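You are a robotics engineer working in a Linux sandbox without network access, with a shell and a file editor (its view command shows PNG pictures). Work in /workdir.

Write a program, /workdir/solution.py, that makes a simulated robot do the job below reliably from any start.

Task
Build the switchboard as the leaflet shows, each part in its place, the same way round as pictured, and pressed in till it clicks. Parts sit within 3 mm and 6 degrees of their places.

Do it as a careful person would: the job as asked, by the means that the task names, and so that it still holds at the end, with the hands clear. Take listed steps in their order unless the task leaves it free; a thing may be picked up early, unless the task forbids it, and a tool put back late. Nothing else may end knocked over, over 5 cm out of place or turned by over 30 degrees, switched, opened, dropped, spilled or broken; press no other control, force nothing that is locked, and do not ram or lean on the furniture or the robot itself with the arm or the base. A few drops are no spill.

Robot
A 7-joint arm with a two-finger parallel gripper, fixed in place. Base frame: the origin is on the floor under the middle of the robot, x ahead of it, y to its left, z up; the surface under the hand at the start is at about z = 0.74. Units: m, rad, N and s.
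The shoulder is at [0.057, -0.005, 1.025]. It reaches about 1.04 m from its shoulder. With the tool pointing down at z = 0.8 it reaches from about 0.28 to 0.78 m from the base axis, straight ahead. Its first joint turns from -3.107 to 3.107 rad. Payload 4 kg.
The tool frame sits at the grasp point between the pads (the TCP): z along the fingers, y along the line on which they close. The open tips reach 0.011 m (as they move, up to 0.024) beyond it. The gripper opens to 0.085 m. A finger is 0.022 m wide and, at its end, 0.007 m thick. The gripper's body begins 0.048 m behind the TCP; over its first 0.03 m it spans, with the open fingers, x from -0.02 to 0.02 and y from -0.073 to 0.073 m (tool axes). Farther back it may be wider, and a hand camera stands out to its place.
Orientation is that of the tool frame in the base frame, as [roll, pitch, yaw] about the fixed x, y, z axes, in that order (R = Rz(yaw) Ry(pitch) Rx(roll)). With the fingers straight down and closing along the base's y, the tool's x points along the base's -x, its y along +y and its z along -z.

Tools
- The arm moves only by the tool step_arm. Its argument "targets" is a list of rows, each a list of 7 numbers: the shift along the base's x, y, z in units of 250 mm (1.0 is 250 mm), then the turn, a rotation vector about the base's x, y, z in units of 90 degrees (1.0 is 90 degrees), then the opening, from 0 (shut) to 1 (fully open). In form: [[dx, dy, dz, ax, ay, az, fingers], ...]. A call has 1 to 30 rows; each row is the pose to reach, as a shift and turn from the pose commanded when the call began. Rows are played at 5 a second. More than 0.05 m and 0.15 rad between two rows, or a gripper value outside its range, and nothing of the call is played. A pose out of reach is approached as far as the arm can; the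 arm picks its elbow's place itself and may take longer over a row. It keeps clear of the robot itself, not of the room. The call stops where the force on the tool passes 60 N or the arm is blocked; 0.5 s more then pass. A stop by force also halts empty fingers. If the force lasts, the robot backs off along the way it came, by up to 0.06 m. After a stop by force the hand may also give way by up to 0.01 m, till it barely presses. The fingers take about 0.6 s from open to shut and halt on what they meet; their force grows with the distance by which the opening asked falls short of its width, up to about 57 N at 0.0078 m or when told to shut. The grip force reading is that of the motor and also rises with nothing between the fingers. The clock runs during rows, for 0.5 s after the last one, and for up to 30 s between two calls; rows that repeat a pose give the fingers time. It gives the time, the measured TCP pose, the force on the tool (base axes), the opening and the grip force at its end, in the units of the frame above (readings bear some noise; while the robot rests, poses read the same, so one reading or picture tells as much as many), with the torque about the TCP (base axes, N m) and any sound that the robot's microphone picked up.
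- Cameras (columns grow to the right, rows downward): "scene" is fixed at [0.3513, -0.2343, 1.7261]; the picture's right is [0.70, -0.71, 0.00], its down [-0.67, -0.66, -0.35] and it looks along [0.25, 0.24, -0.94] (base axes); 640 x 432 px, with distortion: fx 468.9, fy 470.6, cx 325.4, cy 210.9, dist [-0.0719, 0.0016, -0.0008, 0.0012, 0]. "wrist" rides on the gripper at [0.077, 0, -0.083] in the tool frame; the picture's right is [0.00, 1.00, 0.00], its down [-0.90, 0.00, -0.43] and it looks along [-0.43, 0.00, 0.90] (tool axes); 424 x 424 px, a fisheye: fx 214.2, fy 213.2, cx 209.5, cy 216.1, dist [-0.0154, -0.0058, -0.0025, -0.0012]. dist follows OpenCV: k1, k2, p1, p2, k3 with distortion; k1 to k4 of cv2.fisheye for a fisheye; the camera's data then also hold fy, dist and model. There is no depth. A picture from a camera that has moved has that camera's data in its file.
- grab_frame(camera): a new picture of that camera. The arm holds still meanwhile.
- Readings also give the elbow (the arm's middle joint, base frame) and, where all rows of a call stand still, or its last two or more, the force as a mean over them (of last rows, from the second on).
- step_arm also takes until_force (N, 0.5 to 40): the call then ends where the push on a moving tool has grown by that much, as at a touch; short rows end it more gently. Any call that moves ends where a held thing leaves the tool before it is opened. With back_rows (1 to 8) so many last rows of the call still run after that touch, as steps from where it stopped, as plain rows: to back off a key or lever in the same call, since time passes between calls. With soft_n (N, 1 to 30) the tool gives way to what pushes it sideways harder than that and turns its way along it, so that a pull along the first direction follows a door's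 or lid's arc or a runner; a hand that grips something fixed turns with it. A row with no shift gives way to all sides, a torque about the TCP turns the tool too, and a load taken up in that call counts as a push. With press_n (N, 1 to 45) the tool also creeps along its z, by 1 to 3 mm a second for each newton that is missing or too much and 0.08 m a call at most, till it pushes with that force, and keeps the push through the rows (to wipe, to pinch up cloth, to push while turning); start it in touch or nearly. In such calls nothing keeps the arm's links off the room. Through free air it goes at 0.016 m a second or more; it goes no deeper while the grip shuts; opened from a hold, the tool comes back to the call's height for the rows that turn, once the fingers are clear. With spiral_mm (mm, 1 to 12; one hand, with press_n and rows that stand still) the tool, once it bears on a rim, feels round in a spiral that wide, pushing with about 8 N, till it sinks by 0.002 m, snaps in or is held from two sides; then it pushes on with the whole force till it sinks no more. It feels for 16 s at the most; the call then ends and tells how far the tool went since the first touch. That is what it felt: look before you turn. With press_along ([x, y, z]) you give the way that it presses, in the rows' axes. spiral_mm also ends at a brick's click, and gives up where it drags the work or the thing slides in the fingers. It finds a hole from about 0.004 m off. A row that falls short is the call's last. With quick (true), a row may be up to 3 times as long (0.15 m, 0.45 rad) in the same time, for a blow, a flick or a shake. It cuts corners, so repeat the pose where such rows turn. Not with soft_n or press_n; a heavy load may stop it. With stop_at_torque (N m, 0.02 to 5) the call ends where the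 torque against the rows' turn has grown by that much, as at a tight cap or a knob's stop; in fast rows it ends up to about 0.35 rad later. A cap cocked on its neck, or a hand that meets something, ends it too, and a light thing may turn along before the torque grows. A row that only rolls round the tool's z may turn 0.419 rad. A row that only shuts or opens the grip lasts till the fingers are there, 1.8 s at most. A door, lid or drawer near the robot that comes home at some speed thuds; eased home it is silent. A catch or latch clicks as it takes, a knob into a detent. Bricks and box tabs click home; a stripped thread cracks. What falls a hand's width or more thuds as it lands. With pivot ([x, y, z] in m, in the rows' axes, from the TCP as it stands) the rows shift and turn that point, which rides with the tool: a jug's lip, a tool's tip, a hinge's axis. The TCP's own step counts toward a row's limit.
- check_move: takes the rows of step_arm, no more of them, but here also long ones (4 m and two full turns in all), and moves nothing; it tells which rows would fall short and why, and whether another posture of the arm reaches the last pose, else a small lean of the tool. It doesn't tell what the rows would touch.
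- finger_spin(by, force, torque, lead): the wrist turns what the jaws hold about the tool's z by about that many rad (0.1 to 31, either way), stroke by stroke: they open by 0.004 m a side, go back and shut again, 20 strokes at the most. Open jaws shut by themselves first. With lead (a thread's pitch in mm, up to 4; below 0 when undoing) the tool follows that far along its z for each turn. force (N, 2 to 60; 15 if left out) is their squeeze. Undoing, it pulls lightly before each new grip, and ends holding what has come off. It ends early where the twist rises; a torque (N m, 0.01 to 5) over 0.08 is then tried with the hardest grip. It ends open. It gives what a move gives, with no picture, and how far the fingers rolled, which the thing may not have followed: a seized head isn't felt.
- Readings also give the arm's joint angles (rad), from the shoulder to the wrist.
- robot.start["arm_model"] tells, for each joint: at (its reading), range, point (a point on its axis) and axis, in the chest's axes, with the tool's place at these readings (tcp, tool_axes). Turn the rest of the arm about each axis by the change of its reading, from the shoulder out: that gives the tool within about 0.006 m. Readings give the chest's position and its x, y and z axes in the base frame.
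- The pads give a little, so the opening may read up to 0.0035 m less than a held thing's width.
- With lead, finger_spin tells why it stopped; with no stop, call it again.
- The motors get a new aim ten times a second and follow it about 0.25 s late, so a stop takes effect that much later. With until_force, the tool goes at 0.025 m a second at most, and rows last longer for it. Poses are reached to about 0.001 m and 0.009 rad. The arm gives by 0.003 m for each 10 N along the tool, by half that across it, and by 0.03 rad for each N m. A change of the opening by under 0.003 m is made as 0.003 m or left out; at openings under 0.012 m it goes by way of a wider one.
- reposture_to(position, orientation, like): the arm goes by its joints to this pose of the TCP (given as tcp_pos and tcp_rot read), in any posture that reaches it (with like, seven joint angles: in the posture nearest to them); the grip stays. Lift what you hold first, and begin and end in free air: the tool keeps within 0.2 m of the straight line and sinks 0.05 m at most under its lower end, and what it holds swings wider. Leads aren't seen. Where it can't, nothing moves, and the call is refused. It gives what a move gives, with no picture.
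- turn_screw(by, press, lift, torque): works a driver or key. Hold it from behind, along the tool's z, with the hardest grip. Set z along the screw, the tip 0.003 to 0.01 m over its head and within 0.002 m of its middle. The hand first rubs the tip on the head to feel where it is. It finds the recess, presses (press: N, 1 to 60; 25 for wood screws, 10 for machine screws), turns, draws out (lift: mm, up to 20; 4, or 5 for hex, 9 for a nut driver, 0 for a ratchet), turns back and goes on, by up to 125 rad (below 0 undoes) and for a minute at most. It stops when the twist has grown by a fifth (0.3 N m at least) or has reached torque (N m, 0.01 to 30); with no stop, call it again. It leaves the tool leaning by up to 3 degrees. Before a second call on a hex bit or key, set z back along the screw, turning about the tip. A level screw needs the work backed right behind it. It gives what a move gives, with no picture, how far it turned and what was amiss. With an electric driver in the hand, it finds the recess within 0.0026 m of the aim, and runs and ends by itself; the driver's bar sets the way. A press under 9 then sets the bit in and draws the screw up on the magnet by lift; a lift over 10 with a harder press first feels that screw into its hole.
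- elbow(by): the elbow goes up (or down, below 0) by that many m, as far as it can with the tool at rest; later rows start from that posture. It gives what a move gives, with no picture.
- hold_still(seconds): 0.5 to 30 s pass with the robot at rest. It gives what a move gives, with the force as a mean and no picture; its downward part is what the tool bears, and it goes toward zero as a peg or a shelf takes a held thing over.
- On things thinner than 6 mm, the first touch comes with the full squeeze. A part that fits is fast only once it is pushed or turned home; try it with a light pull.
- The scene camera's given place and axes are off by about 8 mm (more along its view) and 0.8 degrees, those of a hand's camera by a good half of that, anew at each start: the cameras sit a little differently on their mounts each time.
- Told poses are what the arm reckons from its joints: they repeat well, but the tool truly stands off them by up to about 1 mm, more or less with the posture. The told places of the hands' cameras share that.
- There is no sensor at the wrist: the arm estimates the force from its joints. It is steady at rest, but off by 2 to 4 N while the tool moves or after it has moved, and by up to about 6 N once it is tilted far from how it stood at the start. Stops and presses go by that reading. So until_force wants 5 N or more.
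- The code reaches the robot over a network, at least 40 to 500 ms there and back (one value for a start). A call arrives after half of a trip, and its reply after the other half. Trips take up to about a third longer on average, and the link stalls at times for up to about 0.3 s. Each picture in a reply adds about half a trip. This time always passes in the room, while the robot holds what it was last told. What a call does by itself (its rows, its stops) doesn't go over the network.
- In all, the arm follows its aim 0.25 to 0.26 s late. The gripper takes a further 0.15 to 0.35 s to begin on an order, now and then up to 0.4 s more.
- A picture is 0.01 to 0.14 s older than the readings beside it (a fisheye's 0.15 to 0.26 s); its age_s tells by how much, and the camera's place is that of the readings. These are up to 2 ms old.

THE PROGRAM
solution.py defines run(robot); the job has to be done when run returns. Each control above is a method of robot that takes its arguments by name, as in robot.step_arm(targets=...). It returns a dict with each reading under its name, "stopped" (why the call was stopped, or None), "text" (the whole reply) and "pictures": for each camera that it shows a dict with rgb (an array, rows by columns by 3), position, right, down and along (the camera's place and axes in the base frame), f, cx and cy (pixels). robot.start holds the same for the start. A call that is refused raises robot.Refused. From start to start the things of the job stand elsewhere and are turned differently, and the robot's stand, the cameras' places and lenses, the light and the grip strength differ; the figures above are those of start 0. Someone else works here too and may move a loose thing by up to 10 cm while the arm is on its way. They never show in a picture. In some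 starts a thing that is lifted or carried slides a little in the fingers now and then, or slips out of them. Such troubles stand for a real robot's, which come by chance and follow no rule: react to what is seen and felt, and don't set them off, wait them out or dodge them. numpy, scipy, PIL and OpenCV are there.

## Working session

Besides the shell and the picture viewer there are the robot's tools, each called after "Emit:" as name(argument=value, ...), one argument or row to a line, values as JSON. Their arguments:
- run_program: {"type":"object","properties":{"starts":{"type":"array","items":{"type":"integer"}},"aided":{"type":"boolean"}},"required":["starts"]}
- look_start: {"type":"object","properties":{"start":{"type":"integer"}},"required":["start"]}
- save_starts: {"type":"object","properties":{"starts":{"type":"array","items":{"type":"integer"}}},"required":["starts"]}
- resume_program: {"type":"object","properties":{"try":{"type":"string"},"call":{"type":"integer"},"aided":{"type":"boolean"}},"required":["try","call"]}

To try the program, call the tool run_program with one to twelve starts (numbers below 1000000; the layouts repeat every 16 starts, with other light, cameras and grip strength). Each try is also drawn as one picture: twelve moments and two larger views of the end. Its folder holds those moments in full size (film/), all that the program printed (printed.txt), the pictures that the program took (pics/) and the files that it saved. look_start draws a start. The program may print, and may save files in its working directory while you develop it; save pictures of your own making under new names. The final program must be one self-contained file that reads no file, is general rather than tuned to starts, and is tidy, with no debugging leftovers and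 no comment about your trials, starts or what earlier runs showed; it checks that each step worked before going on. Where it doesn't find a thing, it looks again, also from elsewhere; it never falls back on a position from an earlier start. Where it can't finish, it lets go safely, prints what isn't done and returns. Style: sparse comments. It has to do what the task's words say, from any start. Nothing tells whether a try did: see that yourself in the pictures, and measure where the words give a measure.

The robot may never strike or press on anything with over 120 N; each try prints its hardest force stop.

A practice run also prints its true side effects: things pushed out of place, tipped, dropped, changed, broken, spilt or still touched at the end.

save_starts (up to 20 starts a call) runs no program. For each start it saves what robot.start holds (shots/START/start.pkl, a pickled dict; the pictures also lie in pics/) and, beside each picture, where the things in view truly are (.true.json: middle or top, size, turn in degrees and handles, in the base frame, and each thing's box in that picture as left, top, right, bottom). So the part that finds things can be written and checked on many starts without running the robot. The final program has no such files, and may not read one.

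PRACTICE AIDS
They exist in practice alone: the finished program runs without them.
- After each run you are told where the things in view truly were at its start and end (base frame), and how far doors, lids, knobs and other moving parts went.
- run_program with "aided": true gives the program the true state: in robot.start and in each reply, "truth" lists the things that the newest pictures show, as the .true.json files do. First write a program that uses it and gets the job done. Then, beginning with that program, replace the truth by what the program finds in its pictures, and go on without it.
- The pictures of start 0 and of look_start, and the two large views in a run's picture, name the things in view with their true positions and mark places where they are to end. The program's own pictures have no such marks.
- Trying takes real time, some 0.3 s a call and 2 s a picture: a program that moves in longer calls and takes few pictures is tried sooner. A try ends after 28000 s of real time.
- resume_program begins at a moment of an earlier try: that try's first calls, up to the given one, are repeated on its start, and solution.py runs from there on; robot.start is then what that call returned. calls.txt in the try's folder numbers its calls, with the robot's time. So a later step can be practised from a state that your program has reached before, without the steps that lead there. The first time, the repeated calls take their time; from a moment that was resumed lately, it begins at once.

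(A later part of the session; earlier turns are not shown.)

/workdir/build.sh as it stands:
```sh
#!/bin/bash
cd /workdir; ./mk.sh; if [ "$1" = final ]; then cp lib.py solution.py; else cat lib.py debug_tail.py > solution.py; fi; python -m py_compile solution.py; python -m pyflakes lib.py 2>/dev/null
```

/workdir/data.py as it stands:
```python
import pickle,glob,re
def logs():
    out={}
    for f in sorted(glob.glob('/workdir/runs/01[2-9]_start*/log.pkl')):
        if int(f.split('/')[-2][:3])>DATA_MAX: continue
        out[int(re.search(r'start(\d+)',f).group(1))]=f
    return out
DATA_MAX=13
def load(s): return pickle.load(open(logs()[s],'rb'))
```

```bash
cd /workdir/src; cat f_search.py g_routes.py
```

```text
# ---------------------------------------------------------------- finding the parts

def surface(things):
    """The heights of these things over the table."""
    heights = np.zeros(GROUND.shape[:2], np.float32)
    solids = [apply(thing.frame, np.vstack([solid.lower, solid.upper])) for thing in things
              for solid in thing.model.solids if not solid.thin]
    for points in sorted(solids, key=lambda points: points[:, 2].max()):
        fill_map(heights, points, points[:, 2].max() - TABLE)
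    return heights


def seeds(kinds, views, floor, area):
    """Spots of the floor where paints of these kinds show and nothing known explains them."""
    paints = sorted({solid.paint for kind in kinds for solid in MODELS[kind].solids})
    points = (GROUND + np.multiply.outer(floor + 12, Z))[::2, ::2].astype(np.float32)
    hits, looks = np.zeros((2, *points.shape[:2]), np.float32)
    for view in views:
        cells = view.cells(apply(view.back.astype(np.float32), points))
        hits += (view.seen & (view.likeness[paints].max((0, 1)) > view.usual + 5))[cells]
        looks += view.seen[cells]
    size = 1.5 if kinds[0] in SMALL else 12.0
    share = ndimage.gaussian_filter(hits / np.maximum(looks, 1) * area[::2, ::2], size)
    peaks = (share == ndimage.maximum_filter(share, int(3 * size) + 1)) & (share > 0.25)
    return points[peaks][np.argsort(-share[peaks])] - 12 * Z


def in_sight(eye, point, screen):
    """Whether the heights of the screen leave the line of sight free."""
    ray = point + np.outer(np.arange(20, 300, 6), (eye - point) / np.linalg.norm(eye - point))
    ray = ray[ray[:, 2] < eye[2]]
    return (screen[map_cells(ray)] < ray[:, 2] - TABLE).all()


def best_views(views, point, screen, count=4):
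    views = [view for view in views if view.seen[view.cells(spot(view.back, point))]
             and in_sight(view.frame[:3, 3], point, screen)]
    return sorted(views, key=lambda view: np.linalg.norm(view.frame[:3, 3] - point))[:count]


def polish(thing, views, others=(), level=False):
    """Fits the thing to the pictures' edges and notes how well it then matches."""
    spread = [4, 4, 0.5, 0.7, 0.7, 6] if level else [4, 4, 3, 4, 4, 6]
    reaches = (4, 3, 2, 1.5) if thing.kind in SMALL else (8, 6, 4, 3, 2, 1.5)
    motion, _, share = fit_edges([thing], views, pose(thing.middle), spread, reaches, others)
    thing.frame = motion @ thing.frame
    thing.match = np.sqrt(share * max(evidence(thing.model, views, thing.frame[None])[1][0], 0))
    return thing.match


def way_round(thing, views, others=()):
    """Turns the thing's pose to where its marks and its body fit best, earlier looks included."""
    angles = range(0, 360 // SYMMETRY.get(thing.kind, 1), 90 if thing.kind in WIDE else 180)
    if len(angles) == 1:
        return
    frames, merits = [thing.frame @ pose(axes=turn(Z, angle)) for angle in angles], []
    for frame in frames:
        motion, _, share = fit_edges([Thing(thing.kind, frame)], views, pose(thing.middle), [1] * 6, (2, 1.5), others)
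        mean = evidence(thing.model, views, (motion @ frame)[None])[1][0]
        merits.append(share + (0.3 if thing.kind == 'dimmer' else 1.0) * mean)
    merits[0] += thing.lead
    thing.frame = frames[np.argmax(merits)]
    thing.lead = np.clip(max(merits) - sorted(merits)[-2], 0.02, 0.15)


def leaning(thing, views, others):
    """The thing, or a tilted pose of it if it matches poorly and that one is clearly better."""
    if thing.match > 0.66 or thing.kind not in SMALL:
        return thing
    middle = pose(thing.model.middle)
    starts = [thing.frame @ middle @ pose(axes=turn(axis, 28)) @ inverse(middle) for axis in (X, -X, Y, -Y, 0 * Z)]
    frames, totals = settle(thing.model, views, np.array(starts), [4, 4, 3, 8, 8, 8], 3)
    choices = [Thing(thing.kind, frames[index], thing.lead) for index in np.argsort(-totals)[:2]]
    best = max(choices, key=lambda choice: polish(choice, views, others))
    return best if best.match > thing.match + 0.1 and apply(best.frame, best.model.vertices)[:, 2].min() > TABLE - 4 else thing


def guesses(kind, views, place):
    """The most likely resting poses at this place."""
    frames = np.array([resting(kind, turn(Z, yaw) @ axes, place) for axes in attitudes(kind) for yaw in range(0, 360, 15)])
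    totals = evidence(MODELS[kind], views, frames)[0].reshape(-1, 24)
    peaks = np.where(totals >= ndimage.maximum_filter1d(totals, 3, mode='wrap'), totals, -1e9).ravel()
    return totals.max(), frames[np.argsort(-peaks)[:8]]


def identify(kinds, views, place):
    """The kinds and poses that explain the pictures best around this place."""
    results = []
    starts = {kind: guesses(kind, views[:2], place) for kind in kinds}
    for kind in sorted(kinds, key=lambda kind: -starts[kind][0])[:4]:
        model, frames = MODELS[kind], starts[kind][1]
        steps = [6, 6, 0, 0, 0, 8] if kind in SMALL else [12, 12, 0, 0, 0, 8]
        frames, totals = settle(model, views[:2], frames, steps, 2)
        again = guesses(kind, views[:3], np.r_[spot(frames[totals.argmax()], model.middle)[:2], place[2]])[1]
        frames, totals = settle(model, views[:3], np.vstack([frames[np.argsort(-totals)[:2]], again[:5]]), steps, 2)
        results.append((totals.max(), kind, frames[np.argsort(-totals)[:2]]))
    for _, kind, frames in sorted(results, key=lambda result: -result[0])[:2]:
        steps = [2, 2, 0, 0, 0, 4] if place[2] < TABLE + 2 else [3, 3, 4, 4, 4, 4]
        frames, totals = settle(MODELS[kind], views, frames, steps, 3)
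        yield totals.max(), Thing(kind, frames[totals.argmax()])


def discover(kinds, views, known, room, floor, area, hints=()):
    """New things of these kinds in the area or at the hinted poses, the best matches first."""
    for view in views:
        view.explain(known)
    screens = [thing for thing in known if thing.kind == 'box']
    screen = np.maximum(cv2.dilate(room.cards, disc(5)), surface(known))
    margin = cv2.dilate(np.uint8(area), disc(4))
    found = []
    for thing in (Thing(hint.kind, hint.frame, hint.lead) for hint in hints if hint.kind in kinds):
        near = best_views(views, np.r_[thing.middle[:2], thing.top], screen)
        fixed = [other for other in known if np.linalg.norm(other.middle - thing.middle) < 120]
        if near and polish(thing, near, fixed, come_to_rest(thing)) > 0.6:
            way_round(thing, near, fixed)
            found.append(thing)
    for place in seeds(kinds, views, floor, area)[:40 if kinds[0] in SMALL else 3]:
        near = best_views(views, place + 12 * Z, screen)
        if near and all(np.linalg.norm((place - thing.middle)[:2]) > 20 for thing in found if thing.match > 0.6):
            choices = [(total * polish(thing, near, screens, place[2] < TABLE + 2), thing)
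                       for total, thing in identify(kinds, near, place)]
            thing = max(choices, key=lambda choice: choice[0])[1]
            if thing.match > 0.35 and margin[map_cells(thing.middle)]:
                thing = leaning(thing, near, screens)
                way_round(thing, near, screens)
                found.append(thing)
    things = []
    for thing in sorted(found, key=lambda thing: -thing.match):
        if all(np.linalg.norm(thing.middle - other.middle) > 20 for other in things):
            things.append(thing)
    return things


def face_gland(box, views):
    """Turns the pose of the box so that its cable gland is where the leaflet shows it."""
    def merit(frame):
        gland = Thing('gland', frame)
        near = best_views(views, gland.middle, surface([box]))
        return evidence(gland.model, near, frame[None])[1][0] if near else -1

    box.frame = max(box.frame, box.frame @ pose(axes=turn(Z, 180)), key=merit)


def come_to_rest(thing):
    """Makes the pose exact if the part lies on the bare table; tells whether it does."""
    axes = max(attitudes(thing.kind), key=lambda axes: axes[2] @ thing.frame[2, :3])
    if thing.kind not in SMALL or axes[2] @ thing.frame[2, :3] < 0.985:
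        return False
    rest = resting(thing.kind, turn(Z, heading((thing.frame[:3, :3] @ axes.T)[:, 0])) @ axes, np.r_[thing.middle[:2], TABLE])
    level = abs(spot(rest, thing.model.middle)[2] - thing.middle[2]) < 3
    if level:
        thing.frame = rest
    return level


def refit(thing, view, others):
    """Corrects a part's pose from one close picture; tells whether the part is there."""
    level = come_to_rest(thing)
    moved = Thing(thing.kind, settle(thing.model, [view], thing.frame[None], [4, 4, 0, 0, 0, 5], 3)[0][0])
    choices = [Thing(thing.kind, thing.frame), moved]
    for choice in choices:
        polish(choice, [view], others, level)
    if max(choice.match for choice in choices) < 0.65 and level:
        for _, choice in identify([thing.kind], [view], np.r_[moved.middle[:2], TABLE]):
            polish(choice, [view], others, level)
            choices.append(choice)
    best = leaning(max(choices, key=lambda choice: choice.match), [view], others)
    before, thing.match = thing.frame, best.match
    thing.frame = nearest_pose(thing.kind, best.frame, before, 90 if thing.kind in WIDE else 180)
    if gap(thing.frame, before)[1] > 30:
        thing.lead = 0.0
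    if thing.frame[2, 2] > 0.5:
        way_round(thing, [view], others)
    thing.frame = nearest_pose(thing.kind, thing.frame, before)
    come_to_rest(thing)
    return best.match > 0.38


def refit_held(thing, view, tcp):
    """Corrects the pose of a part that may have slid or turned between the pads; tells whether it matches."""
    axes, choices = tcp[:3, :3], []
    for swing, handicap in (0, 0.0), (3 if thing.kind in SMALL else 1, 0.06):
        for frame in thing.frame, settle(thing.model, [view], thing.frame[None], [2, 0, 2, 0, swing, 0], 3, axes)[0][0]:
            choice = Thing(thing.kind, frame)
            motion, _, share = fit_edges([choice], [view], pose(spot(tcp, [0, 0, 15]), axes),
                                         [3, 0.3, 3, 0.15, 0.15 + 2 * swing, 0.15], (6, 4, 3, 2, 1.5))
            choice.frame, choice.match = motion @ frame, share - handicap
            if not swing or gap(choice.frame, thing.frame)[1] > 1.5 * swing:
                choices.append(choice)
    best = max(choices, key=lambda choice: choice.match)
    thing.frame, thing.match = best.frame, best.match
    way_round(thing, [view])
    return best.match > 0.3


# ---------------------------------------------------------------- getting about

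def clearance(heights, poses, points):
    """How far the points stay over the heights at each pose of the tool."""
    world = apply(np.float32(poses), np.float32(points))
    return (world[..., 2] - heights[map_cells(world)]).min(1)


class Obstacles:
    def __init__(self, room, things, target=None):
        self.room = room
        self.heights = np.maximum(room.heights, surface(things))
        if target is not None:
            under = np.zeros_like(self.heights)
            fill_map(under, apply(target.frame, target.model.vertices), target.top - TABLE + 10)
            self.heights[self.heights < under] = 0
        self.close = cv2.dilate(self.heights, disc(1)) + TABLE
        self.wide = cv2.dilate(self.heights, disc(4)) + TABLE

    def elbow_room(self, height):
        """For each spot: how far it is to anything of this height, or to the table's edge."""
        return cv2.distanceTransform(np.uint8((self.heights < height) & self.room.open), cv2.DIST_L2, 3) * CELL

    def room_for_hand(self, poses, opening):
        pads, rest = hand_points(round(opening))
        return (clearance(self.close, poses, pads) > 1.5) & (clearance(self.wide, poses, rest) > 4)

    def room_to_pass(self, poses, opening, load):
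        """Whether the way is free, with wider margins away from its ends. A tight start has to ease quickly."""
        points = np.vstack([*hand_points(round(opening)), load])
        middle = np.linalg.norm(poses[:, None, :3, 3] - poses[[0, -1], :3, 3], axis=2).min(1) > 30
        for heights, margins in (self.close, 1), (self.wide, np.where(middle, 8, -np.inf)):
            gaps = clearance(heights, poses, points)
            if (gaps < np.minimum(margins, gaps[0] + 6 * np.arange(len(poses)))).any():
                return False
        return True

    def room_for_arm(self, kinematics, joints):
        points = kinematics.forward(joints)[1]
        links = np.concatenate([np.linspace(points[:, a], points[:, b], 7, axis=1) for a, b in ((1, 3), (3, 5))], 1)
        return ((links[..., 2] - self.room.around[map_cells(links)]).min(1) > 55) & (np.hypot(*points[:, 5, :2].T) > 270)


def blend(start, goal, place, share, spin):
    (yaw, lean), last_lean = yaw_and_lean(start), yaw_and_lean(goal)[1]
    return pose(place, turn(Z, yaw + spin * share) @ turn(lean + (last_lean - lean) * share) @ DOWN)


class Pilot:
    """Finds ways for the hand through free air and takes them."""

    def __init__(self, arm):
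        self.arm, self.kinematics = arm, arm.kinematics
        self.box = None

    def stretch(self, poses):
        """How far the wrist is from the shoulder."""
        return np.linalg.norm(poses[..., :3, 3] - WRIST_LENGTH * poses[..., :3, 2] - self.kinematics.points[1], axis=-1)

    def way_up(self, end, level, free):
        """A place at this level that is in reach and has a free way to the pose; or None."""
        rise = level - end[2, 3]
        for inwards, sideways in product((0, 0.25, 0.5, 1), (0, 0.4, -0.4)):
            top = shifted(end, turn(Z, heading(end[:2, 3])) @ [-inwards, sideways, 1] * rise)
            if rise < 1 or self.stretch(top) < max(728, self.stretch(end)) and free(np.array([end, *line(end, top, 18)])):
                return top[:3, 3]
        return None

    def ways(self, start, goal, loaded, free):
        """Lists of corners with their shares of the turn, the cheapest first. A load keeps off the box."""
        first, last = start[:3, 3], goal[:3, 3]
        lowest = max(first[2], last[2])
        levels = {max(lowest, min(lowest + rise, 1060)) for rise in (0, 25, 50, 75, 100, 140, 200)}
        tops = {level: [self.way_up(end, level, free) for end in (start, goal)] for level in levels}
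        detours = [[], [(460, (first[1] + last[1]) / 2)]]
        if loaded:
            near, far = (spot(self.box, [135, y, 0])[:2] for y in (-120, 120))
            detours += [[near], [far], [near, far], [far, near]]
        short = wrap(yaw_and_lean(goal)[0] - yaw_and_lean(start)[0])
        ways = []
        for (level, ends), detour in product(tops.items(), detours):
            if any(end is None for end in ends):
                continue
            places = np.array([first, ends[0], *[(*corner, level) for corner in detour], ends[1], last])
            lengths = np.linalg.norm(np.diff(places, axis=0), axis=1)
            cost = lengths.sum() + level
            if loaded:
                local = apply(inverse(self.box), np.linspace(places[:-1], places[1:], 20).reshape(-1, 3))
                cost += 5 * lengths @ (np.abs(local[:, :2]) < [110, 95]).all(1).reshape(20, -1).mean(0)
            along = np.r_[0, np.cumsum(lengths[1:-1] + 1)]
            for spin in short, short - np.copysign(360, short):
                ways.append((cost + abs(spin), spin, places, np.r_[0, along / along[-1], 1]))
                for stop in range(1, len(places) - 1):
                    ways.append((cost + 1.5 * abs(spin) + 60, spin, np.insert(places, stop, places[stop], 0),
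                                 np.float64(np.arange(len(places) + 1) > stop)))
        return [way[1:] for way in sorted(ways, key=lambda way: way[0])]

    def route(self, start, joints, goal, obstacles, load, then):
        def free(poses):
            return obstacles.room_to_pass(poses, self.arm.width if len(load) else self.arm.opening, load)

        hopeless = {}
        for spin, places, shares in self.ways(start, goal, len(load) > 0, free):
            if hopeless.get(spin, 0) > 12:
                continue
            stops = [blend(start, goal, place, share, spin) for place, share in zip(places, shares)]
            legs = [(a, b, spin * change) for a, b, change in zip(stops, stops[1:], np.diff(shares)) if not np.allclose(a, b)]
            legs = legs or [(start, goal, 0)]
            if free(np.array([start, *chain(*[line(a, b, 18, change) for a, b, change in legs])])):
                rows = list(chain(*[[*line(a, b, 40, change), b] for a, b, change in legs]))
                postures = self.kinematics.follow(joints, rows + list(then))
                if postures is not None and obstacles.room_for_arm(self.kinematics, postures).all():
                    return rows
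                hopeless[spin] = hopeless.get(spin, 0) + 1
        return None

    def travel(self, goal, obstacles, load=np.zeros((0, 3)), then=()):
        """Goes to the goal in a posture from which the arm can go on through the further poses."""
        arm = self.arm
        tidy = len(load) or abs(arm.joints[2]) < 1.0 or gap(arm.aim, goal)[0] < 100
        rows = self.route(arm.aim, arm.joints, goal, obstacles, load, then) if tidy else None
        if rows is None:
            place = 470, np.clip(goal[1, 3] / 2, obstacles.room.right + 330, 200), 1010
            hub = pose(place, tool_axes(np.clip((yaw_and_lean(goal)[0] - heading(goal[:2, 3])) % 360, 50, 310) + heading(place)))
            for swivel in 0.0, 0.5, -0.5, 1.0:
                joints, usable = self.kinematics.solve(hub[None], swivel)
                rows = self.route(hub, joints[0], goal, obstacles, load, then) if usable[0] else None
                if rows is not None:
                    break
            upright = (pose(place, tool_axes(yaw)) for yaw in (yaw_and_lean(arm.aim)[0], 180))
            lift = rows and next(filter(None, (self.route(arm.aim, arm.joints, top, obstacles, load, ()) for top in upright)), None)
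            if not lift:
                raise NoWay('no way there')
            arm.play(lift)
            arm.reposture(hub, joints[0])
        arm.play(rows)
        if gap(goal, arm.tcp)[0] > 1.6 or gap(goal, arm.tcp)[1] > 1:
            arm.move(goal)

    def effort(self, poses, obstacles):
        """How awkward each pose is for the arm; infinite where it is out of reach."""
        efforts = np.full(len(poses), np.inf)
        for swivel in 0.0, 0.5, -0.5:
            todo = np.nonzero(np.isinf(efforts))[0]
            if len(todo):
                joints, usable = self.kinematics.solve(poses[todo], swivel)
                usable &= obstacles.room_for_arm(self.kinematics, joints) & (np.abs(joints[:, [4, 6]]) < 2.85).all(1)
                strain = (4 * abs(swivel) + 6 * np.maximum(0.7 - joints[:, 3], 0) + 6 * np.maximum(0.5 - joints[:, 5], 0)
                          + 3 * np.maximum(np.abs(joints[:, [4, 6]]) - 2.2, 0).sum(1))
                efforts[todo[usable]] = strain[usable]
        return efforts
```

```bash
cd /workdir/src; cat h_grips.py; cat ../debug_tail.py
```

```text
# ---------------------------------------------------------------- choosing grips

class Grip:
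    """A pose of the tool in a part's frame: the pads close across a point and reach a depth beyond it."""

    def __init__(self, point, across, approach, depth, width, spare, cost, fits=False, skew=False):
        self.tool = pose(np.add(point, (depth - tip(width)) * approach), np.c_[np.cross(across, approach), across, approach])
        self.width, self.opening = width, width + spare
        self.cost, self.fits, self.skew = cost, fits, skew


@cache
def grips(kind):
    """Grips on opposite faces of a part; those with which it can be put in its place fit."""
    if kind in PLATES:
        width, depth, columns = (33.0, 3.0, [1]) if kind == 'frame' else (25.8, 0.5, [1, -1])
        return [Grip((WIDE_COLUMN * column, 0, 4), side * Y, -Z, depth, width, 13, 0, True) for column in columns for side in (1, -1)]
    if kind == 'knob':
        pinches = [((0, 0, 8), turn(Z, angle) @ Y, -Z, 24.0, 0) for angle in range(0, 180, 30)] + [((0, 0, 7.5), Z, X, 15.0, 2)]
        depths = 4, 1
    else:
        pinches = [((0, 0, 26), Y, -Z, 44.3, 0), ((0, 0, 26), X, -Z, 44.3 if kind in WIDE else 21.7, 1)]
        pinches += [((0, 0, 17), Z, X, 34.0, 2)] * (kind != 'dimmer')
        depths = 8, 5, 2.5, 0
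    return [Grip(point, side * across, turn(across, angle) @ approach, depth, width, spare,
                 cost + 0.25 * max(5 - depth, 0) + (spare < 10) * 2, cost == 0 and angle == 0 and depth in (4, 5))
            for point, across, approach, width, cost in pinches for side in (1, -1)
            for angle in range(0, 360, 10) for depth in depths for spare in (14, 7)]


def skew_grips(thing):
    """Grips from any side, which only serve to carry a part as it lies."""
    model, result = thing.model, []
    for yaw, tilt, roll in product(range(0, 360, 10), range(-55, 56, 10), (0, -12, 12)):
        side, across, approach = (thing.frame[:3, :3].T @ tool_axes(yaw, tilt) @ turn(X, roll)).T
        skew = np.degrees(np.arccos(min(np.abs(across).max(), 1))) * (thing.kind != 'knob') + abs(roll)
        reach = model.vertices @ across
        point = model.middle + ((reach.max() + reach.min()) / 2 - model.middle @ across) * across
        for depth, shift in product((4, 0, -4), (0, -6, 6)):
            cost = 3 + (skew / 12) ** 2 + (4 - depth) / 3 + abs(shift) / 4
            result.append(Grip(point + shift * side, across, approach, depth, 2 * round(np.ptp(reach) / 2), 9, cost, skew=True))
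    return result


def touches(thing):
    """Poses of the shut fingers with their lowest point on top of a part."""
    top = spot(inverse(thing.frame), np.r_[thing.middle[:2], thing.top])
    result = []
    for yaw, tilt, roll in product(range(0, 360, 15), range(-50, 51, 10), range(-40, 41, 10)):
        axes = tool_axes(yaw, tilt) @ turn(X, roll)
        side, across, approach = (thing.frame[:3, :3].T @ axes).T
        lift = np.sign(axes[2].round(2))
        result.append(Grip(top + 11 * lift[0] * side + 7 * lift[1] * across, across, approach, 0, 0, 0, 0))
    return result


def backed_off(grasp, share=1.0):
    """A pose on the way by which the hand comes to a grasp and leaves it."""
    up = Z - grasp[..., :3, 1] * grasp[..., 2:3, 1]
    result = grasp.copy()
    result[..., :3, 3] += share * (45 * up - 25 * grasp[..., :3, 2])
    return result


class Planner:
    """Chains grips and resting poses on a free spot of the table till a part can be put in its place."""

    def __init__(self, pilot):
        self.pilot = pilot
        self.failed = []

    def costs(self, options, frame, obstacles, choice=True):
        """The cost of each grip on a part at this pose; infinite where the hand doesn't get there."""
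        grasps = frame @ np.array([grip.tool for grip in options])
        lean = np.degrees(np.arccos(np.clip(-grasps[:, 2, 2], -1, 1)))
        costs = np.array([grip.cost for grip in options]) + (lean / 30) ** 2 + np.maximum(-grasps[:, 2, 0], 0)
        sizes = np.array([(grip.width, grip.opening) for grip in options])
        usable = (lean < 57) & ((np.abs(grasps[:, 2, 1]) < 0.5) | (sizes[:, 0] == 0)) & (self.pilot.stretch(grasps) < 750) & choice
        for share, column in (0, 1), (0, 0), (0.15, 1), (0.35, 1), (0.65, 1), (1, 1):
            for size in set(sizes[usable, column]):
                group = np.nonzero(usable & (sizes[:, column] == size))[0]
                usable[group] = obstacles.room_for_hand(backed_off(grasps[group], share), size)
        if usable.any():
            ends = np.vstack([grasps[usable], backed_off(grasps[usable])])
            costs[usable] += self.pilot.effort(ends, obstacles).reshape(2, -1).max(0)
        for grasp in self.failed:
            costs += 6 * ((np.linalg.norm(grasps[:, :3, 3] - grasp[:3, 3], axis=1) < 15)
                          & (np.einsum('nab,ab->n', grasps[:, :3, :3], grasp[:3, :3]) > 2.9))
        return np.where(usable, costs, np.inf)

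    def free_spot(self, obstacles):
        """A clear spot of the table before the box."""
        reach = np.hypot(GROUND[..., 0], GROUND[..., 1])
        merit = (np.minimum(obstacles.elbow_room(3), 65) - 0.08 * np.linalg.norm(GROUND - spot(self.pilot.box, [0, -150, 0]), axis=2)
                 - np.maximum(400 - reach, 0) - np.maximum(reach - 620, 0))
        return GROUND[np.unravel_index(merit.argmax(), merit.shape)].astype(float)

    def resting_poses(self, kind, ways, obstacles):
        place = self.free_spot(obstacles)
        return [resting(kind, turn(Z, yaw) @ axes, place) for axes in ways for yaw in range(0, 360, 45)]

    def plan(self, thing, seat, obstacles):
        """The next grip, the pose to bring the part to, and whether that is its place; or None."""
        kind, options = thing.kind, grips(thing.kind)
        here = self.costs(options, thing.frame, obstacles)
        count = SYMMETRY.get(kind, 1)
        seats = [seat @ pose(axes=turn(Z, 360 * i / count)) for i in range(count)]
        bare = Obstacles(obstacles.room, [])
        fitting = np.array([grip.fits for grip in options])
        last = np.array([self.costs(options, frame, bare, fitting) for frame in seats])
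        # The camera sees most of the board from its sides, and keeps clear of things on the left from the right.
        last += [[1 - (frame @ grip.tool)[1, 0] ** 2 + 0.3 * (frame @ grip.tool)[1, 0] if grip.fits else 0 for grip in options]
                 for frame in seats]
        if np.isfinite(here + last).any():
            goal, best = np.unravel_index((here + last).argmin(), last.shape)
            return options[best], seats[goal], True
        if kind in PLATES:
            return None
        if np.isinf(here).all():
            return self.fetch(thing, obstacles)
        rests = self.resting_poses(kind, attitudes(kind)[:3], obstacles)
        roomy = np.array([grip.opening - grip.width > 10 or np.isfinite(cost) for grip, cost in zip(options, here)])
        there = np.array([self.costs(options, frame, obstacles, roomy) for frame in rests])
        onward = last.min(0)
        for _ in range(3):
            through = there + (there + onward).min(1)[:, None] + 10
            onward = np.minimum(onward, through.min(0))
        goal, best = np.unravel_index((here + through).argmin(), through.shape)
        return (options[best], rests[goal], False) if np.isfinite(here[best] + through[goal, best]) else self.fetch(thing, obstacles)

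    def fetch(self, thing, obstacles):
        """A plan that brings a part to a free spot as it lies."""
        options = grips(thing.kind) + skew_grips(thing)
        here = self.costs(options, thing.frame, obstacles)
        rests = self.resting_poses(thing.kind, [thing.frame[:3, :3]], obstacles)
        total = here + [self.costs(options, frame, obstacles, here < here.min() + 2) for frame in rests]
        goal, best = np.unravel_index(total.argmin(), total.shape)
        plan = (options[best], rests[goal], False) if np.isfinite(total.min()) else None
        return plan if plan and here[best] < 12 else self.drag(thing, obstacles) or plan

    def drag(self, thing, obstacles):
        """A plan that slides a part into the open under a fingertip."""
        options = touches(thing)
        here = self.costs(options, thing.frame, obstacles)
        shifts = np.array([turn(Z, angle) @ X * length for angle in range(0, 360, 15) for length in (40, 70, 100)])
        ends = thing.middle + shifts
        merits = (np.minimum(obstacles.elbow_room(60), 110) + np.minimum(obstacles.elbow_room(3), 50))[map_cells(ends)]
        merits -= 0.6 * np.maximum(np.hypot(ends[:, 0], ends[:, 1]) - 720, 0)
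        core = apply(thing.frame, 0.85 * thing.model.points + 0.15 * thing.model.middle)
        for shift in shifts[np.argsort(-merits)[:36]]:
            if np.isfinite(here.min()) and not obstacles.heights[map_cells(np.linspace(core, core + shift, 10))].any():
                total = here
                for share in 0.3, 0.6, 1:
                    total = total + self.costs(options, shifted(thing.frame, share * shift), obstacles, np.isfinite(total))
                if np.isfinite(total.min()):
                    return options[total.argmin()], shifted(thing.frame, shift), False
        return None


import pickle, time, traceback
MAXS=6
def _instrument():
    import functools
    G=globals(); out=open('trace.txt','w'); pk=open('log.pkl','wb'); depth=[0]; S={}
    def say(*a): print(f"{S.get('t',0):6.1f}",' '*depth[0]+' '.join(str(x) for x in a),file=out,flush=True)
    def fmt(x):
        if isinstance(x,Thing): return f'<{x.kind} {x.middle.round(1).tolist()} up{x.frame[2,:3].round(2).tolist()} yaw {heading(x.frame[:,0]):.0f} m {getattr(x,"match",0):.2f}>'
        if isinstance(x,Grip): return f'<grip {"xyz"[np.abs(x.tool[:3,1]).argmax()]} w{x.width} o{x.opening} c{x.cost:.1f}{" skew"*x.skew}>'
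        if isinstance(x,np.ndarray) and x.shape==(4,4):
            y,l=yaw_and_lean(x) if x[2,2]<-0.3 else (heading(x[:,0]),x[2,:3]*10)
            return f'[{x[0,3]:.1f},{x[1,3]:.1f},{x[2,3]:.1f} y{y:.0f} l{l[0]:.0f},{l[1]:.0f}]'
        if isinstance(x,tuple): return ' '.join(fmt(y) for y in x)
        if isinstance(x,(bool,int,float,str,np.bool_)) or x is None: return str(x)
        return ''
    def wrap_(owner,name,after=None,entry=True):
        f=getattr(owner,name) if owner else G[name]
        @functools.wraps(f)
        def g(*a,**k):
            args=fmt(a)
            if entry: say(name,args)
            depth[0]+=1; t0=time.process_time()
            try: r=f(*a,**k)
            except Trouble as e:
                depth[0]-=1; say(name,'!!',type(e).__name__,e); raise
            depth[0]-=1
            if after: say(name,'' if entry else args,'->',fmt(r),after(*a),f'({time.process_time()-t0:.1f}s)')
            return r
        if owner: setattr(owner,name,g)
        else: G[name]=g
    st=lambda arm,*a:f'tcp {fmt(arm.tcp)} F {arm.force.round().tolist()} w {arm.width:.1f} clicks {arm.clicks} q {arm.joints.round(1).tolist()} {arm.stopped[:60]}'
    for n in 'feel','push','fingers','reposture': wrap_(Arm,n,st,False)
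    wrap_(Pilot,'travel',lambda p,*a:st(p.arm),False)
    for n in 'pick','lay','drag','insert','press','search','put_down': wrap_(Job,n)
    wrap_(Job,'choose',lambda *a:'',False); wrap_(Job,'aim',lambda j,*a:'hand '+fmt(j.held)+' tcp '+fmt(j.arm.tcp),False)
    wrap_(Job,'take_stock',lambda j,*a:'\n'+'\n'.join('          '+fmt(t)+truth(t) for t in j.others()),False)
    def truth(t):
        T=[u for u in S.get('all',{}).values() if t.kind.split()[0] in u['name'] and (t.kind=='knob')==('knob' in u['name'])]
        if not T: return ''
        u=min(T,key=lambda u:np.linalg.norm(np.array(u['centre'])*1e3-t.middle))
        return f" TRUE d {(np.array(u['centre'])*1e3-t.middle).round(1).tolist()} yaw {u['yaw']} tilt {u['tilt']}"
    def keep(tag):
        def after(t,v,*a):
            pickle.dump(dict(tag=tag,kind=t.kind,frame=t.frame,n=S['n'],before=S['before'],others=[(o.kind,o.frame) for o in S['job'].others(t)]),pk); pk.flush()
            return fmt(t)+f' pic {S["n"]}'+truth(t)+f' lead {t.lead:.2f}'
        return after
    for n in 'refit','refit_held':
        def pre(f):
            def g(t,*a): S['before']=t.frame; return f(t,*a)
            return g
        G[n]=pre(G[n]); wrap_(None,n,keep(n),False)
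    read=Arm.read
    def rd(self,reply):
        S['t']=reply.get('time_s',0)
        for row in reply.get('text','').splitlines():
            if row.startswith('heard'): say('##',row)
        if reply.get('stopped') and 'as much as was asked' not in reply['stopped']: say('## stopped',reply['stopped'][:200])
        read(self,reply)
    Arm.read=rd
    look=Job.look
    def lk(self):
        S['job']=self; v=look(self); S['n']=S.get('n',-1)+1; r=S['reply']; p=dict(r['pictures']['wrist']); p['rgb']=cv2.imencode('.jpg',p['rgb'],[1,97])[1]
        pickle.dump(dict(tag='pic',n=S['n'],t=S['t'],pic=p,tcp=self.arm.tcp,opening=self.arm.width,joints=self.arm.joints,truth=r.get('truth'),error=self.mount.error,doubt=self.mount.doubt),pk); pk.flush()
        return v
    Job.look=lk
    tour=Job.tour
    def tr(self,*a): S['keep']=70; return tour(self,*a)
    Job.tour=tr
    ch=Job.choose
    def c2(self,*a): S['keep']=0; return ch(self,*a)
    Job.choose=c2
    se=Job.search
    def s2(self):
        S['ns']=S.get('ns',0)+1
        if S['ns']>MAXS: raise SystemExit('too many searches')
        return se(self)
    Job.search=s2
    run0=G['run']
    def run1(robot):
        t0=time.time(); gf=robot.grab_frame
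        def grab(**k):
            reply=S['reply']=gf(**k)
            if reply.get('truth'):
                S['all']={k:u for k,u in S.get('all',{}).items() if S['t']-k[0]<S.get('keep',0)}
                S['all'].update({(S['t'],i):u for i,u in enumerate(reply['truth'])})
            return reply
        robot.grab_frame=grab
        try: run0(robot)
        except SystemExit as e: print(e)
        except Exception: print(traceback.format_exc()[-700:])
        print(f'robot {S["t"]:.0f}s real {time.time()-t0:.0f}s cpu {time.process_time():.0f}s pics {S.get("n")} rss {__import__("resource").getrusage(0).ru_maxrss//1000}')
    G['run']=run1
_instrument()
```

```bash
cd /workdir/src; cat i_job.py
```

```text
# ---------------------------------------------------------------- the job

# The leaflet's steps in their order, with each part's place in the frame of the box.
STEPS = [('frame', (0, 0, 37)),
         *[('switch', (column, ROW, 25)) for column in COLUMNS],
         ('dimmer', (WIDE_COLUMN, ROW, 25)),
         ('bell push', (COLUMNS[2], -ROW, 25)), ('fuse', (COLUMNS[1], -ROW, 25)), ('lamp', (COLUMNS[0], -ROW, 25)),
         ('socket', (WIDE_COLUMN, -ROW, 25)), ('switch', (COLUMNS[3], -ROW, 25)),
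         ('cover', (0, 0, 45)),
         ('knob', (WIDE_COLUMN, ROW, 57))]
# Heights over its place: where a part is looked at, where it first meets the board, and where it is well entered.
DESCENTS = {'frame': (30, 8, 4), 'cover': (35, 15, 10.5), 'knob': (30, 10, 4)}
MODULE_DESCENT = 47, 20, 12
HOME = pose((450, 30, 1020), tool_axes(180))


class Lost(Trouble):
    """A part is not where it was last seen."""


def lies_in(thing, seat):
    """Whether a part has entered its place the right way round."""
    seat = nearest_pose(thing.kind, seat, thing.frame)
    shift = thing.frame[:3, 3] - seat[:3, 3]
    return np.hypot(*shift[:2]) < 4 and shift[2] < DESCENTS.get(thing.kind, MODULE_DESCENT)[2] and gap(thing.frame, seat)[1] < 12


class Job:
    def __init__(self, robot):
        self.robot, self.arm = robot, Arm(robot)
        self.pilot = Pilot(self.arm)
        self.planner = Planner(self.pilot)
        self.mount = Mount(robot.start['pictures']['wrist'], self.arm.tcp)
        self.room = None
        self.board, self.loose, self.missed = [], [], []
        self.held = self.in_hand = None
        self.surveys = self.done = self.presses = 0

    def others(self, thing=None):
        return [other for other in self.board + self.loose if other is not thing]

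    def obstacles(self, target=None):
        return Obstacles(self.room, self.others(target), target if target is not self.held else None)

    def seat(self):
        return self.board[0].frame @ pose(STEPS[self.done][1])

    def look(self):
        reply = self.robot.grab_frame(camera='wrist')
        self.arm.listen(reply)
        return View(reply['pictures']['wrist'], self.arm.width, self.mount)

    def tour(self, stations):
        """Pictures from those of the camera's places, yaws and tilts that the arm gets to."""
        views, obstacles = [], self.obstacles()
        for place, yaw, tilt in stations:
            axes = tool_axes(yaw, tilt)
            goal = pose(place - axes @ self.mount.told[:3, 3], axes)
            lowest = apply(goal, np.vstack(hand_points(round(FULL_OPENING))))[:, 2].min()
            with suppress(Trouble):
                self.pilot.travel(shifted(goal, Z * max(TABLE + TALLEST + 12 - lowest, 0)), obstacles)
                if self.arm.opening < FULL_OPENING:
                    self.arm.fingers(FULL_OPENING)
                views.append(self.look())
        return views

    def view_table(self):
        """Two rows of pictures along the table, each time from other places."""
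        change = (0, 1, -1)[self.surveys % 3]
        self.surveys += 1
        ys = np.linspace(self.room.right + 150, 400 + 30 * change, 5)
        places = [(min(730, np.sqrt(800 ** 2 - y * y)) - 30 * abs(change), y) for y in ys]
        places += [(480 + 40 * change, y) for y in np.linspace(ys[-1], ys[0], 4)]
        return self.tour([(np.array([x, y, TABLE + 310 - 20 * abs(change)]), 180 + heading((700, y)) + 30 * change, -10)
                          for x, y in places])

    def view_box(self):
        rim = spot(self.pilot.box, [0, 0, 45])
        return self.tour([(rim - 220 * tool_axes(yaw, tilt) @ turn(Y, -37) @ Z, yaw, tilt)
                          for yaw, tilt in ((90, 20), (130, -25), (180, -20), (230, 10), (280, -20), (310, 20))])

    def prepare(self):
        """Maps the room, and finds the box, the camera's true place and the parts."""
        self.arm.reposture(HOME, self.arm.kinematics.solve(HOME[None], 0.0)[0][0])
        views = [self.look()]
        self.room = Room(views)
        for _ in range(3):
            views = views[:1] + self.view_table()
            self.room = Room(views)
            boxes = discover(['box'], views, [], self.room, np.zeros_like(self.room.heights), self.room.open)
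            if boxes:
                break
        else:
            raise Trouble('the box was not found')
        box = Thing('box', pose((*boxes[0].frame[:2, 3], TABLE), turn(Z, heading(boxes[0].frame[:, 0]))))
        self.pilot.box = box.frame
        close = self.view_box()
        views += close
        self.mount.calibrate(box, close + views[:1])
        for view in views:
            view.mount(self.mount)
        face_gland(box, views)
        self.pilot.box, self.board, self.room = box.frame, [box], Room(views)
        self.take_stock(views)

    def take_stock(self, views):
        """Finds the parts that are not yet built in, and measures what else is on the table."""
        room, wanted = self.room, [kind for kind, _ in STEPS[self.done:]]
        hints = self.loose + [Thing(wanted[0], shifted(self.seat(), Z * height)) for height in (1, 7)]
        self.loose = []
        for kind in (kind for kind in PLATES if kind in wanted):
            self.loose += discover([kind], views, self.others(), room, surface(self.board) + 8, room.open, hints)[:1]
        floor = surface(self.others())
        found = discover([kind for kind in SMALL if kind in wanted], views, self.others(), room, floor,
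                         (room.low | (floor > 0)) & (GROUND[..., 1] < 520), hints)
        for thing in found:
            if sum(other.kind == thing.kind for other in self.loose) < wanted.count(thing.kind):
                come_to_rest(thing)
                self.loose.append(thing)
        room.measure(views, self.others())

    def search(self):
        views = self.view_table() + self.view_box()
        if len(views) > 5:
            self.take_stock(views)

    def locate(self, thing):
        """Takes a close look at a loose part and corrects its pose."""
        view, others = self.look(), self.others(thing)
        view.explain(others)
        near = [other for other in others if np.linalg.norm(other.middle - thing.middle) < 150]
        place, frame, match = thing.middle, thing.frame, thing.match
        if refit(thing, view, near):
            return
        if match > 0.65 and any(np.linalg.norm(place - other) < 6 for other in self.missed):
            # It was found here again after such a look, so it is only hard to see from this side.
            thing.frame, thing.match = frame, match
            return
        self.missed.append(place)
        self.loose.remove(thing)
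        raise Lost(f'the {thing.kind} is no longer there')

    def reach(self, thing, grip):
        """Brings the fingers to a part; False if a closer look calls for another plan."""
        arm = self.arm
        if abs(arm.opening - grip.opening) > 1:
            arm.fingers(grip.opening)
        planned = thing.frame @ grip.tool
        try:
            self.pilot.travel(backed_off(planned), self.obstacles(thing), then=[planned])
        except NoWay:
            self.planner.failed.append(planned)
            return False
        self.locate(thing)
        grasp = thing.frame @ grip.tool
        distance, angle = gap(grasp, planned)
        if distance > 12 or angle > 15:
            return False
        if distance > 2 and np.isinf(self.planner.costs([grip], thing.frame, self.obstacles(thing))[0]):
            return False
        arm.play([backed_off(grasp, share) for share in (0.9, 0.6)])
        if grip.width and arm.feel(grasp) and gap(grasp, arm.tcp)[0] > 3:
            self.planner.failed.append(grasp)
            self.withdraw()
            raise Lost(f'something is in the way to the {thing.kind}')
        return True

    def withdraw(self):
        self.arm.play([backed_off(self.arm.aim, share) for share in (0.3, 0.6, 1)])

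    def pick(self, thing, grip):
        """Grips a part and lifts it; False if a closer look calls for another plan."""
        arm = self.arm
        if not self.reach(thing, grip):
            return False
        frame, grasp = thing.frame, thing.frame @ grip.tool
        try:
            self.locate(thing)
            distance, angle = gap(thing.frame @ grip.tool, grasp)
            if distance > 7 or angle > 12:
                return False
            thing.frame = frame
            arm.fingers(0)
            if not (0.6 * grip.width if grip.skew else grip.width - 4.5) < arm.width < grip.width + 3:
                arm.fingers(grip.opening)
                self.planner.failed.append(grasp)
                raise Lost(f'the grip on the {thing.kind} failed')
            self.in_hand = inverse(arm.tcp) @ thing.frame
            self.in_hand[1, 3] = inverse(grip.tool)[1, 3]
            self.held, arm.holding = thing, True
            return True
        finally:
            self.withdraw()

    def carry(self, goal, then):
        load = apply(self.in_hand, self.held.model.points[::3])
        self.pilot.travel(goal, self.obstacles(self.held), load, [then])

    def lay(self, rest, opening):
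        """Puts the held part down at a resting pose."""
        arm, goal = self.arm, rest @ inverse(self.in_hand)
        self.carry(backed_off(goal), goal)
        arm.play([backed_off(goal, 0.6)])
        if arm.feel(shifted(goal, -Z)) and arm.tcp[2, 3] > goal[2, 3] + 12:
            self.room.avoid(spot(rest, self.held.model.middle))
            self.withdraw()
            raise Trouble('something is in the way on the table')
        thing = self.let_go(opening)
        if abs(thing.frame[2, 2] - rest[2, 2]) > 0.5:
            thing.lead = 0.0
        thing.frame = rest
        self.withdraw()

    def let_go(self, opening):
        thing, self.held = self.held, None
        self.arm.fingers(opening)
        return thing

    def drag(self, thing, grip, goal):
        """Slides a part over the table under the shut fingers."""
        arm, shift = self.arm, goal[:3, 3] - thing.frame[:3, 3]
        if not self.reach(thing, grip):
            return
        try:
            arm.feel(shifted(thing.frame @ grip.tool, -2 * Z), 5)
            arm.push(8, line(arm.aim, shifted(arm.aim, shift), 6))
            thing.frame = shifted(thing.frame, shift)
        finally:
            self.withdraw()

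    def aim(self, seat):
        """From one picture of the held part over the board: its place, and the tool's pose that puts it there."""
        arm, thing, view = self.arm, self.held, self.look()
        fixed = self.board[1:] or self.board
        thing.frame = arm.tcp @ self.in_hand
        view.explain(self.others(thing))
        if not refit_held(thing, view, arm.tcp):
            raise Trouble(f'the {thing.kind} does not sit well in the fingers')
        self.in_hand = inverse(arm.tcp) @ thing.frame
        motion = fit_edges(fixed, [view], seat, [1.5, 1.5, 0.5, 0.1, 0.1, 0.3], (3, 2, 1.5), [thing])[0]
        seat = nearest_pose(thing.kind, motion @ seat, thing.frame)
        return seat, seat @ inverse(self.in_hand)

    def insert(self, seat, grip):
        """Lowers the held part into its place and lets it go."""
        arm, kind = self.arm, self.held.kind
        hover, entry, entered = DESCENTS.get(kind, MODULE_DESCENT)
        goal = seat @ inverse(self.in_hand)
        for attempt in range(5):
            self.carry(shifted(goal, Z * hover), goal)
            seen, goal = self.aim(seat)
            distance, angle = gap(shifted(goal, Z * hover), arm.tcp)
            if abs(goal[:3, 1] @ seat[:3, 0]) > 0.5 and kind != 'knob' or goal[2, 2] > -0.9:
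                break
            if distance > 10 or angle > 8:
                continue
            arm.play([shifted(goal, Z * height) for height in (hover - 5, (hover + entry) / 2, entry + 5, entry + 5)])
            arm.feel(goal)
            if arm.tcp[2, 3] - goal[2, 3] > entered:
                arm.push(10, **{'spiral_mm': 4} if attempt > 1 and kind != 'cover' else {'soft_n': 1})
            if arm.tcp[2, 3] - goal[2, 3] <= entered:
                self.let_go(min(grip.opening, grip.width + 6.5)).frame = seen
                arm.play([shifted(arm.aim, Z * height) for height in (12, 30)])
                return
            arm.play([shifted(arm.aim, Z * height) for height in (5, 25)])
            if kind == 'dimmer' and attempt > 0:
                # Its cap is square but its body is not.
                self.in_hand, self.held.lead = self.in_hand @ pose(axes=turn(Z, 90)), 0.04
                break
        raise Trouble(f'the {kind} does not go in')

    def press(self, thing):
        """Presses on top of a part till it clicks, and makes sure that it has gone down."""
        arm = self.arm
        opening, top = (20, 32) if thing.kind == 'dimmer' else (0, min(thing.model.high[2], 33.6))
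        yaw = heading(thing.frame[:, 0]) if thing.kind != 'knob' else yaw_and_lean(arm.aim)[0]
        yaw += 180 * (abs(wrap(yaw_and_lean(arm.aim)[0] - yaw)) > 90)
        goal = pose(spot(thing.frame, [0, 0, top + tip(opening)]), tool_axes(yaw))
        arm.fingers(opening)
        self.pilot.travel(shifted(goal, Z * 30), self.obstacles(), then=[goal])
        try:
            arm.play([shifted(goal, Z * 16)])
            arm.feel(shifted(goal, -Z))
            self.presses += 1
            for force in 20, 30, 38, 45, None:
                if force:
                    arm.push(force, [arm.aim] * 9, soft_n=1)
                else:
                    arm.send([shifted(arm.aim, -Z * depth) for depth in (1, 2, 3, 3)])
                height = arm.tcp[2, 3] - goal[2, 3]
                if arm.clicks and height < 2.5:
                    return
            if self.presses < 2 or abs(height + 0.5) > 1:
                raise Lost(f'the {thing.kind} did not click')
            print(f'the {thing.kind} is fully down, but no click was heard')
        finally:
            arm.play([shifted(goal, Z * height) for height in (10, 40)])

    def choose(self, kind, seat):
        """The part to move next and the plan for it; this may be a part that is in the way."""
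        parts = sorted((thing for thing in self.loose if thing.kind == kind),
                       key=lambda thing: (thing.match < 0.55, thing.top < TABLE + 46, np.hypot(*thing.middle[:2])))
        if not parts:
            raise Lost(f'no {kind} was found')
        for thing in parts:
            if plan := self.planner.plan(thing, seat, self.obstacles(thing)):
                return thing, *plan
        for other in sorted(self.loose, key=lambda other: np.linalg.norm(other.middle - parts[0].middle))[1:4]:
            if other.kind in SMALL and (plan := self.planner.fetch(other, self.obstacles(other))):
                return other, *plan
        raise Lost(f'the {kind} is out of reach')

    def advance(self, kind, seat):
        """Makes one move towards having a part of this kind in its place; tells whether it is there."""
        thing = next((thing for thing in self.loose if thing.kind == kind and lies_in(thing, seat)), None)
        if thing is None or self.presses > 2:
            self.presses = self.arm.clicks = 0
            thing, grip, goal, final = self.choose(kind, seat)
            if not grip.width:
                self.drag(thing, grip, goal)
                return False
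            if not self.pick(thing, grip):
                return False
            if not final:
                self.lay(goal, grip.opening)
                return False
            self.insert(goal, grip)
        else:
            thing.frame = nearest_pose(kind, seat, thing.frame)
        self.press(thing)
        thing.frame = nearest_pose(kind, seat, thing.frame)
        self.loose.remove(thing)
        self.board.append(thing)
        return True

    def put_down(self):
        """Frees the hand of what it holds, on a clear spot of the table."""
        if self.held is not None and self.arm.holding:
            axes = (self.arm.tcp @ self.in_hand)[:3, :3]
            for rest in self.planner.resting_poses(self.held.kind, [axes], self.obstacles(self.held)):
                try:
                    return self.lay(rest, min(self.arm.width + 12, FULL_OPENING))
                except Trouble as trouble:
                    print('could not put it down there:', trouble)
                    if not self.arm.holding:
                        break
        with suppress(Trouble):
            if self.arm.holding:
                self.arm.feel(shifted(self.arm.aim, Z * (TABLE + 30 - self.arm.aim[2, 3])))
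        if self.held is not None:
            self.let_go(self.arm.width + 7)

    def build(self):
        for kind, _ in STEPS:
            self.presses = self.arm.clicks = 0
            self.missed.clear()
            for _ in range(20):
                try:
                    if self.advance(kind, self.seat()):
                        break
                except Trouble as trouble:
                    print('trying again:', trouble)
                    self.put_down()
                    self.search()
            else:
                raise Trouble(f'the {kind} could not be built in')
            print(f'{kind}: clicked in')
            self.done += 1


def run(robot):
    job = Job(robot)
    try:
        job.prepare()
        job.build()
    except Trouble as trouble:
        print('stopped:', trouble)
    if job.done < len(STEPS):
        print('not done:', ', '.join(kind for kind, _ in STEPS[job.done:]))
    with suppress(Trouble):
        job.pilot.travel(HOME, job.obstacles())
```

```bash
cd /workdir; ./build.sh; cat dev.py; cat t_v.py; cat exp_head.py; ls runs; python t_v.py 019_start25:93,109,113,129
```

```text
from lib import *
import data,pickle,time
np.set_printoptions(precision=2,suppress=True,linewidth=200)
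KIND={'module frame':'frame','cover plate':'cover','light switch module':'switch','bell push module':'bell push','pilot lamp module':'lamp','fuse module':'fuse','fan dimmer module':'dimmer','socket module':'socket','dimmer knob':'knob'}
def draw(view,things,f=3,half=None,size=None):
    im=cv2.resize(np.clip((view.rgb[...,::-1]/255.)**0.75*290,0,255).astype(np.uint8),None,fx=f,fy=f,interpolation=cv2.INTER_CUBIC)
    for t in things:
        P=view.back@t.frame
        pts,found,across,w=view.match(t.model,P,1.5)
        u=(view.pixels(apply(P,pts))+0.5)*f-0.5
        for (x,y),k in zip(u.round().astype(int),w): cv2.circle(im,(int(x),int(y)),1,(0,255,0) if k>0.3 else (0,0,255),-1)
    if half:
        m=((view.pixels(spot(view.back,things[0].middle))+0.5)*f).astype(int).clip(0,424*f-1); im=cv2.copyMakeBorder(im,half,half,half,half,0)[m[1]:m[1]+2*half,m[0]:m[0]+2*half]
    if size: im=cv2.resize(im,(size,size),interpolation=cv2.INTER_AREA)
    return im
def sheet(T,n,name='v/a.png'):
    T=list(T)
    while len(T)%n: T.append(T[0]*0)
    cv2.imwrite(name,np.vstack([np.hstack(T[i:i+n]) for i in range(0,len(T),n)]))
def truths(L):
    out={}
    for l in L:
        for t in l['truth'] or []:
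            if t['name'] in KIND: out[(t['name'],)+tuple(np.round(np.array(t['centre'][:2])/0.015).astype(int))]=t
    res=[]
    for t in out.values():
        if all(np.linalg.norm(np.subtract(t['centre'],o['centre']))>0.005 for o in res): res.append(t)
    return res
def views(s,tags,cal=None):
    L=data.load(s); m=Mount(L[1]['pic'],L[1]['tcp'])
    if cal is not None: m.error=cal; m.doubt=4
    return L,m,[View(l['pic'],l['opening'],m) for l in L if l['tag'] in tags]
def log(run):
    P,R={},[]
    with open(f'/workdir/runs/{run}/log.pkl','rb') as f:
        while True:
            try: e=pickle.load(f)
            except Exception: break
            if e['tag']=='pic': P[e['n']]=e
            else: R.append(e)
    return P,R
def lview(e,error=None,doubt=None):
    p=dict(e['pic']); p['rgb']=cv2.imdecode(p['rgb'],1)
    m=Mount(p,e['tcp']); m.error=e['error'] if error is None else error; m.doubt=doubt or e['doubt']
    v=View(p,e['opening'],m); v.m=m; v.tcp=e['tcp']; return v
def row(T): return np.r_[T[:3,3],turn_of(T[:3,:3])]
def state(run,n,P=None,R=None,survey=None):
    """room and things as known just before picture n"""
    if P is None: P,R=log(run)
    err=P[max(P)]['error']; V=[lview(P[i],err,4) for i in range(16)]
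    room=Room(V)
    r=[r for r in R if r['n']<=n][-1]
    things=[Thing(k,f) for k,f in r['others']]+[Thing(r['kind'],r['frame'])]
    if survey: V=[lview(P[i]) for i in survey]
    return room,things,V
def jobat(run,s,n,P=None,R=None,survey=range(16)):
    import cam
    if P is None: P,R=log(run)
    room,things,V=state(run,n,P,R); 
    first=[r for r in R][0]; 
    if survey!=range(16): V=[lview(P[i]) for i in survey]; r=[r for r in R if r['n']>max(survey)]; first=r[0] if r else R[-1]
    room.measure(V,[Thing(k,f) for k,f in first['others']]+[Thing(first['kind'],first['before'])])
    class Rb: pass
    rob=Rb(); rob.start=cam.start(s); job=Job(rob); job.room=room; job.pilot.box=things[0].frame
    job.board=things[:1]; job.loose=things[1:]
    job.arm.tcp=job.arm.aim=P[n]['tcp']; job.arm.joints=P[n]['joints']
    return job
from dev import *
import sys
T=[]
for a in sys.argv[1:]:
    run,ns=a.split(':'); P,R=log(run)
    for n in map(int,ns.split(',')):
        r=[r for r in R if r['n']==n]; v=lview(P[n])
        T.append(draw(v,[Thing(x['kind'],x['frame']) for x in r[:1]],2,None if not r else 250,420))
sheet(T,3)
import numpy as np
np.set_printoptions(suppress=True)
def run(robot):
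    S={'r':robot.start}; t=robot.start['time_s']
    def go(d,n=1,rep=1,g=0,rot=(0,0,0),quiet=False,**k):
        rows=[[*(np.array(d)/250*(i+1)/n),*(np.array(rot)/90*(i+1)/n),g/85.5] for i in range(n)]; rows+=[rows[-1]]*rep
        try: r=S['r']=robot.step_arm(targets=rows,**k)
        except robot.Refused as e: print('REFUSED',e); return
        H=[x for x in r['text'].splitlines() if 'heard' in x]
        if not quiet or H: print(k.get('press_n',''),np.round(np.array(r['tcp_pos'])*1e3,1).tolist(),'F',np.round(r['wrist_force']).astype(int).tolist(),'w',round(r['grip_width']*1e3,1),(r['stopped'] or '')[17:40],*H)
        return H
    p=lambda:np.array(S['r']['tcp_pos'])*1e3
    def to(x,g=0):
        for _ in range(2): go(np.array(x)-p(),2,1,g,quiet=True)
    def truth(names):
        for u in robot.grab_frame(camera='wrist').get('truth') or []:
            if any(n in u['name'] for n in names) and u['centre'][2]>0.775: print('   ',u['name'],u['centre'],u['yaw'],u['tilt'],u['foot_top_z'])
    D=dict(press_along=[0,0,-1])
    def press(x,fs,g=0):
        print('press',x); to(np.add(x,[0,0,25]),g); to(np.add(x,[0,0,3]),g)
        for f in fs: go([0,0,0],1,8,g,press_n=f,soft_n=1,**D)
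        go([0,0,50],5,1,g,quiet=True)
002_start0
003_start0
004_start0
005_start0
006_start0
007_start0
008_start0
009_start0
012_start16
012_start27
012_start34
012_start37
013_start14
013_start17
013_start19
013_start23
013_start25
013_start29
013_start36
013_start38
013_start40
013_start42
013_start44
013_start47
014_start0
014_start19
015_start0
015_start19
016_start0
017_start0
017_start19
017_start23
017_start34
018_start16
018_start19
018_start23
018_start34
018_start36
018_start42
019_start17
019_start19
019_start23
019_start25
019_start27
019_start29
019_start36
019_start42
020_start27
021_start42
022_start19
023_start19
024_start42
```

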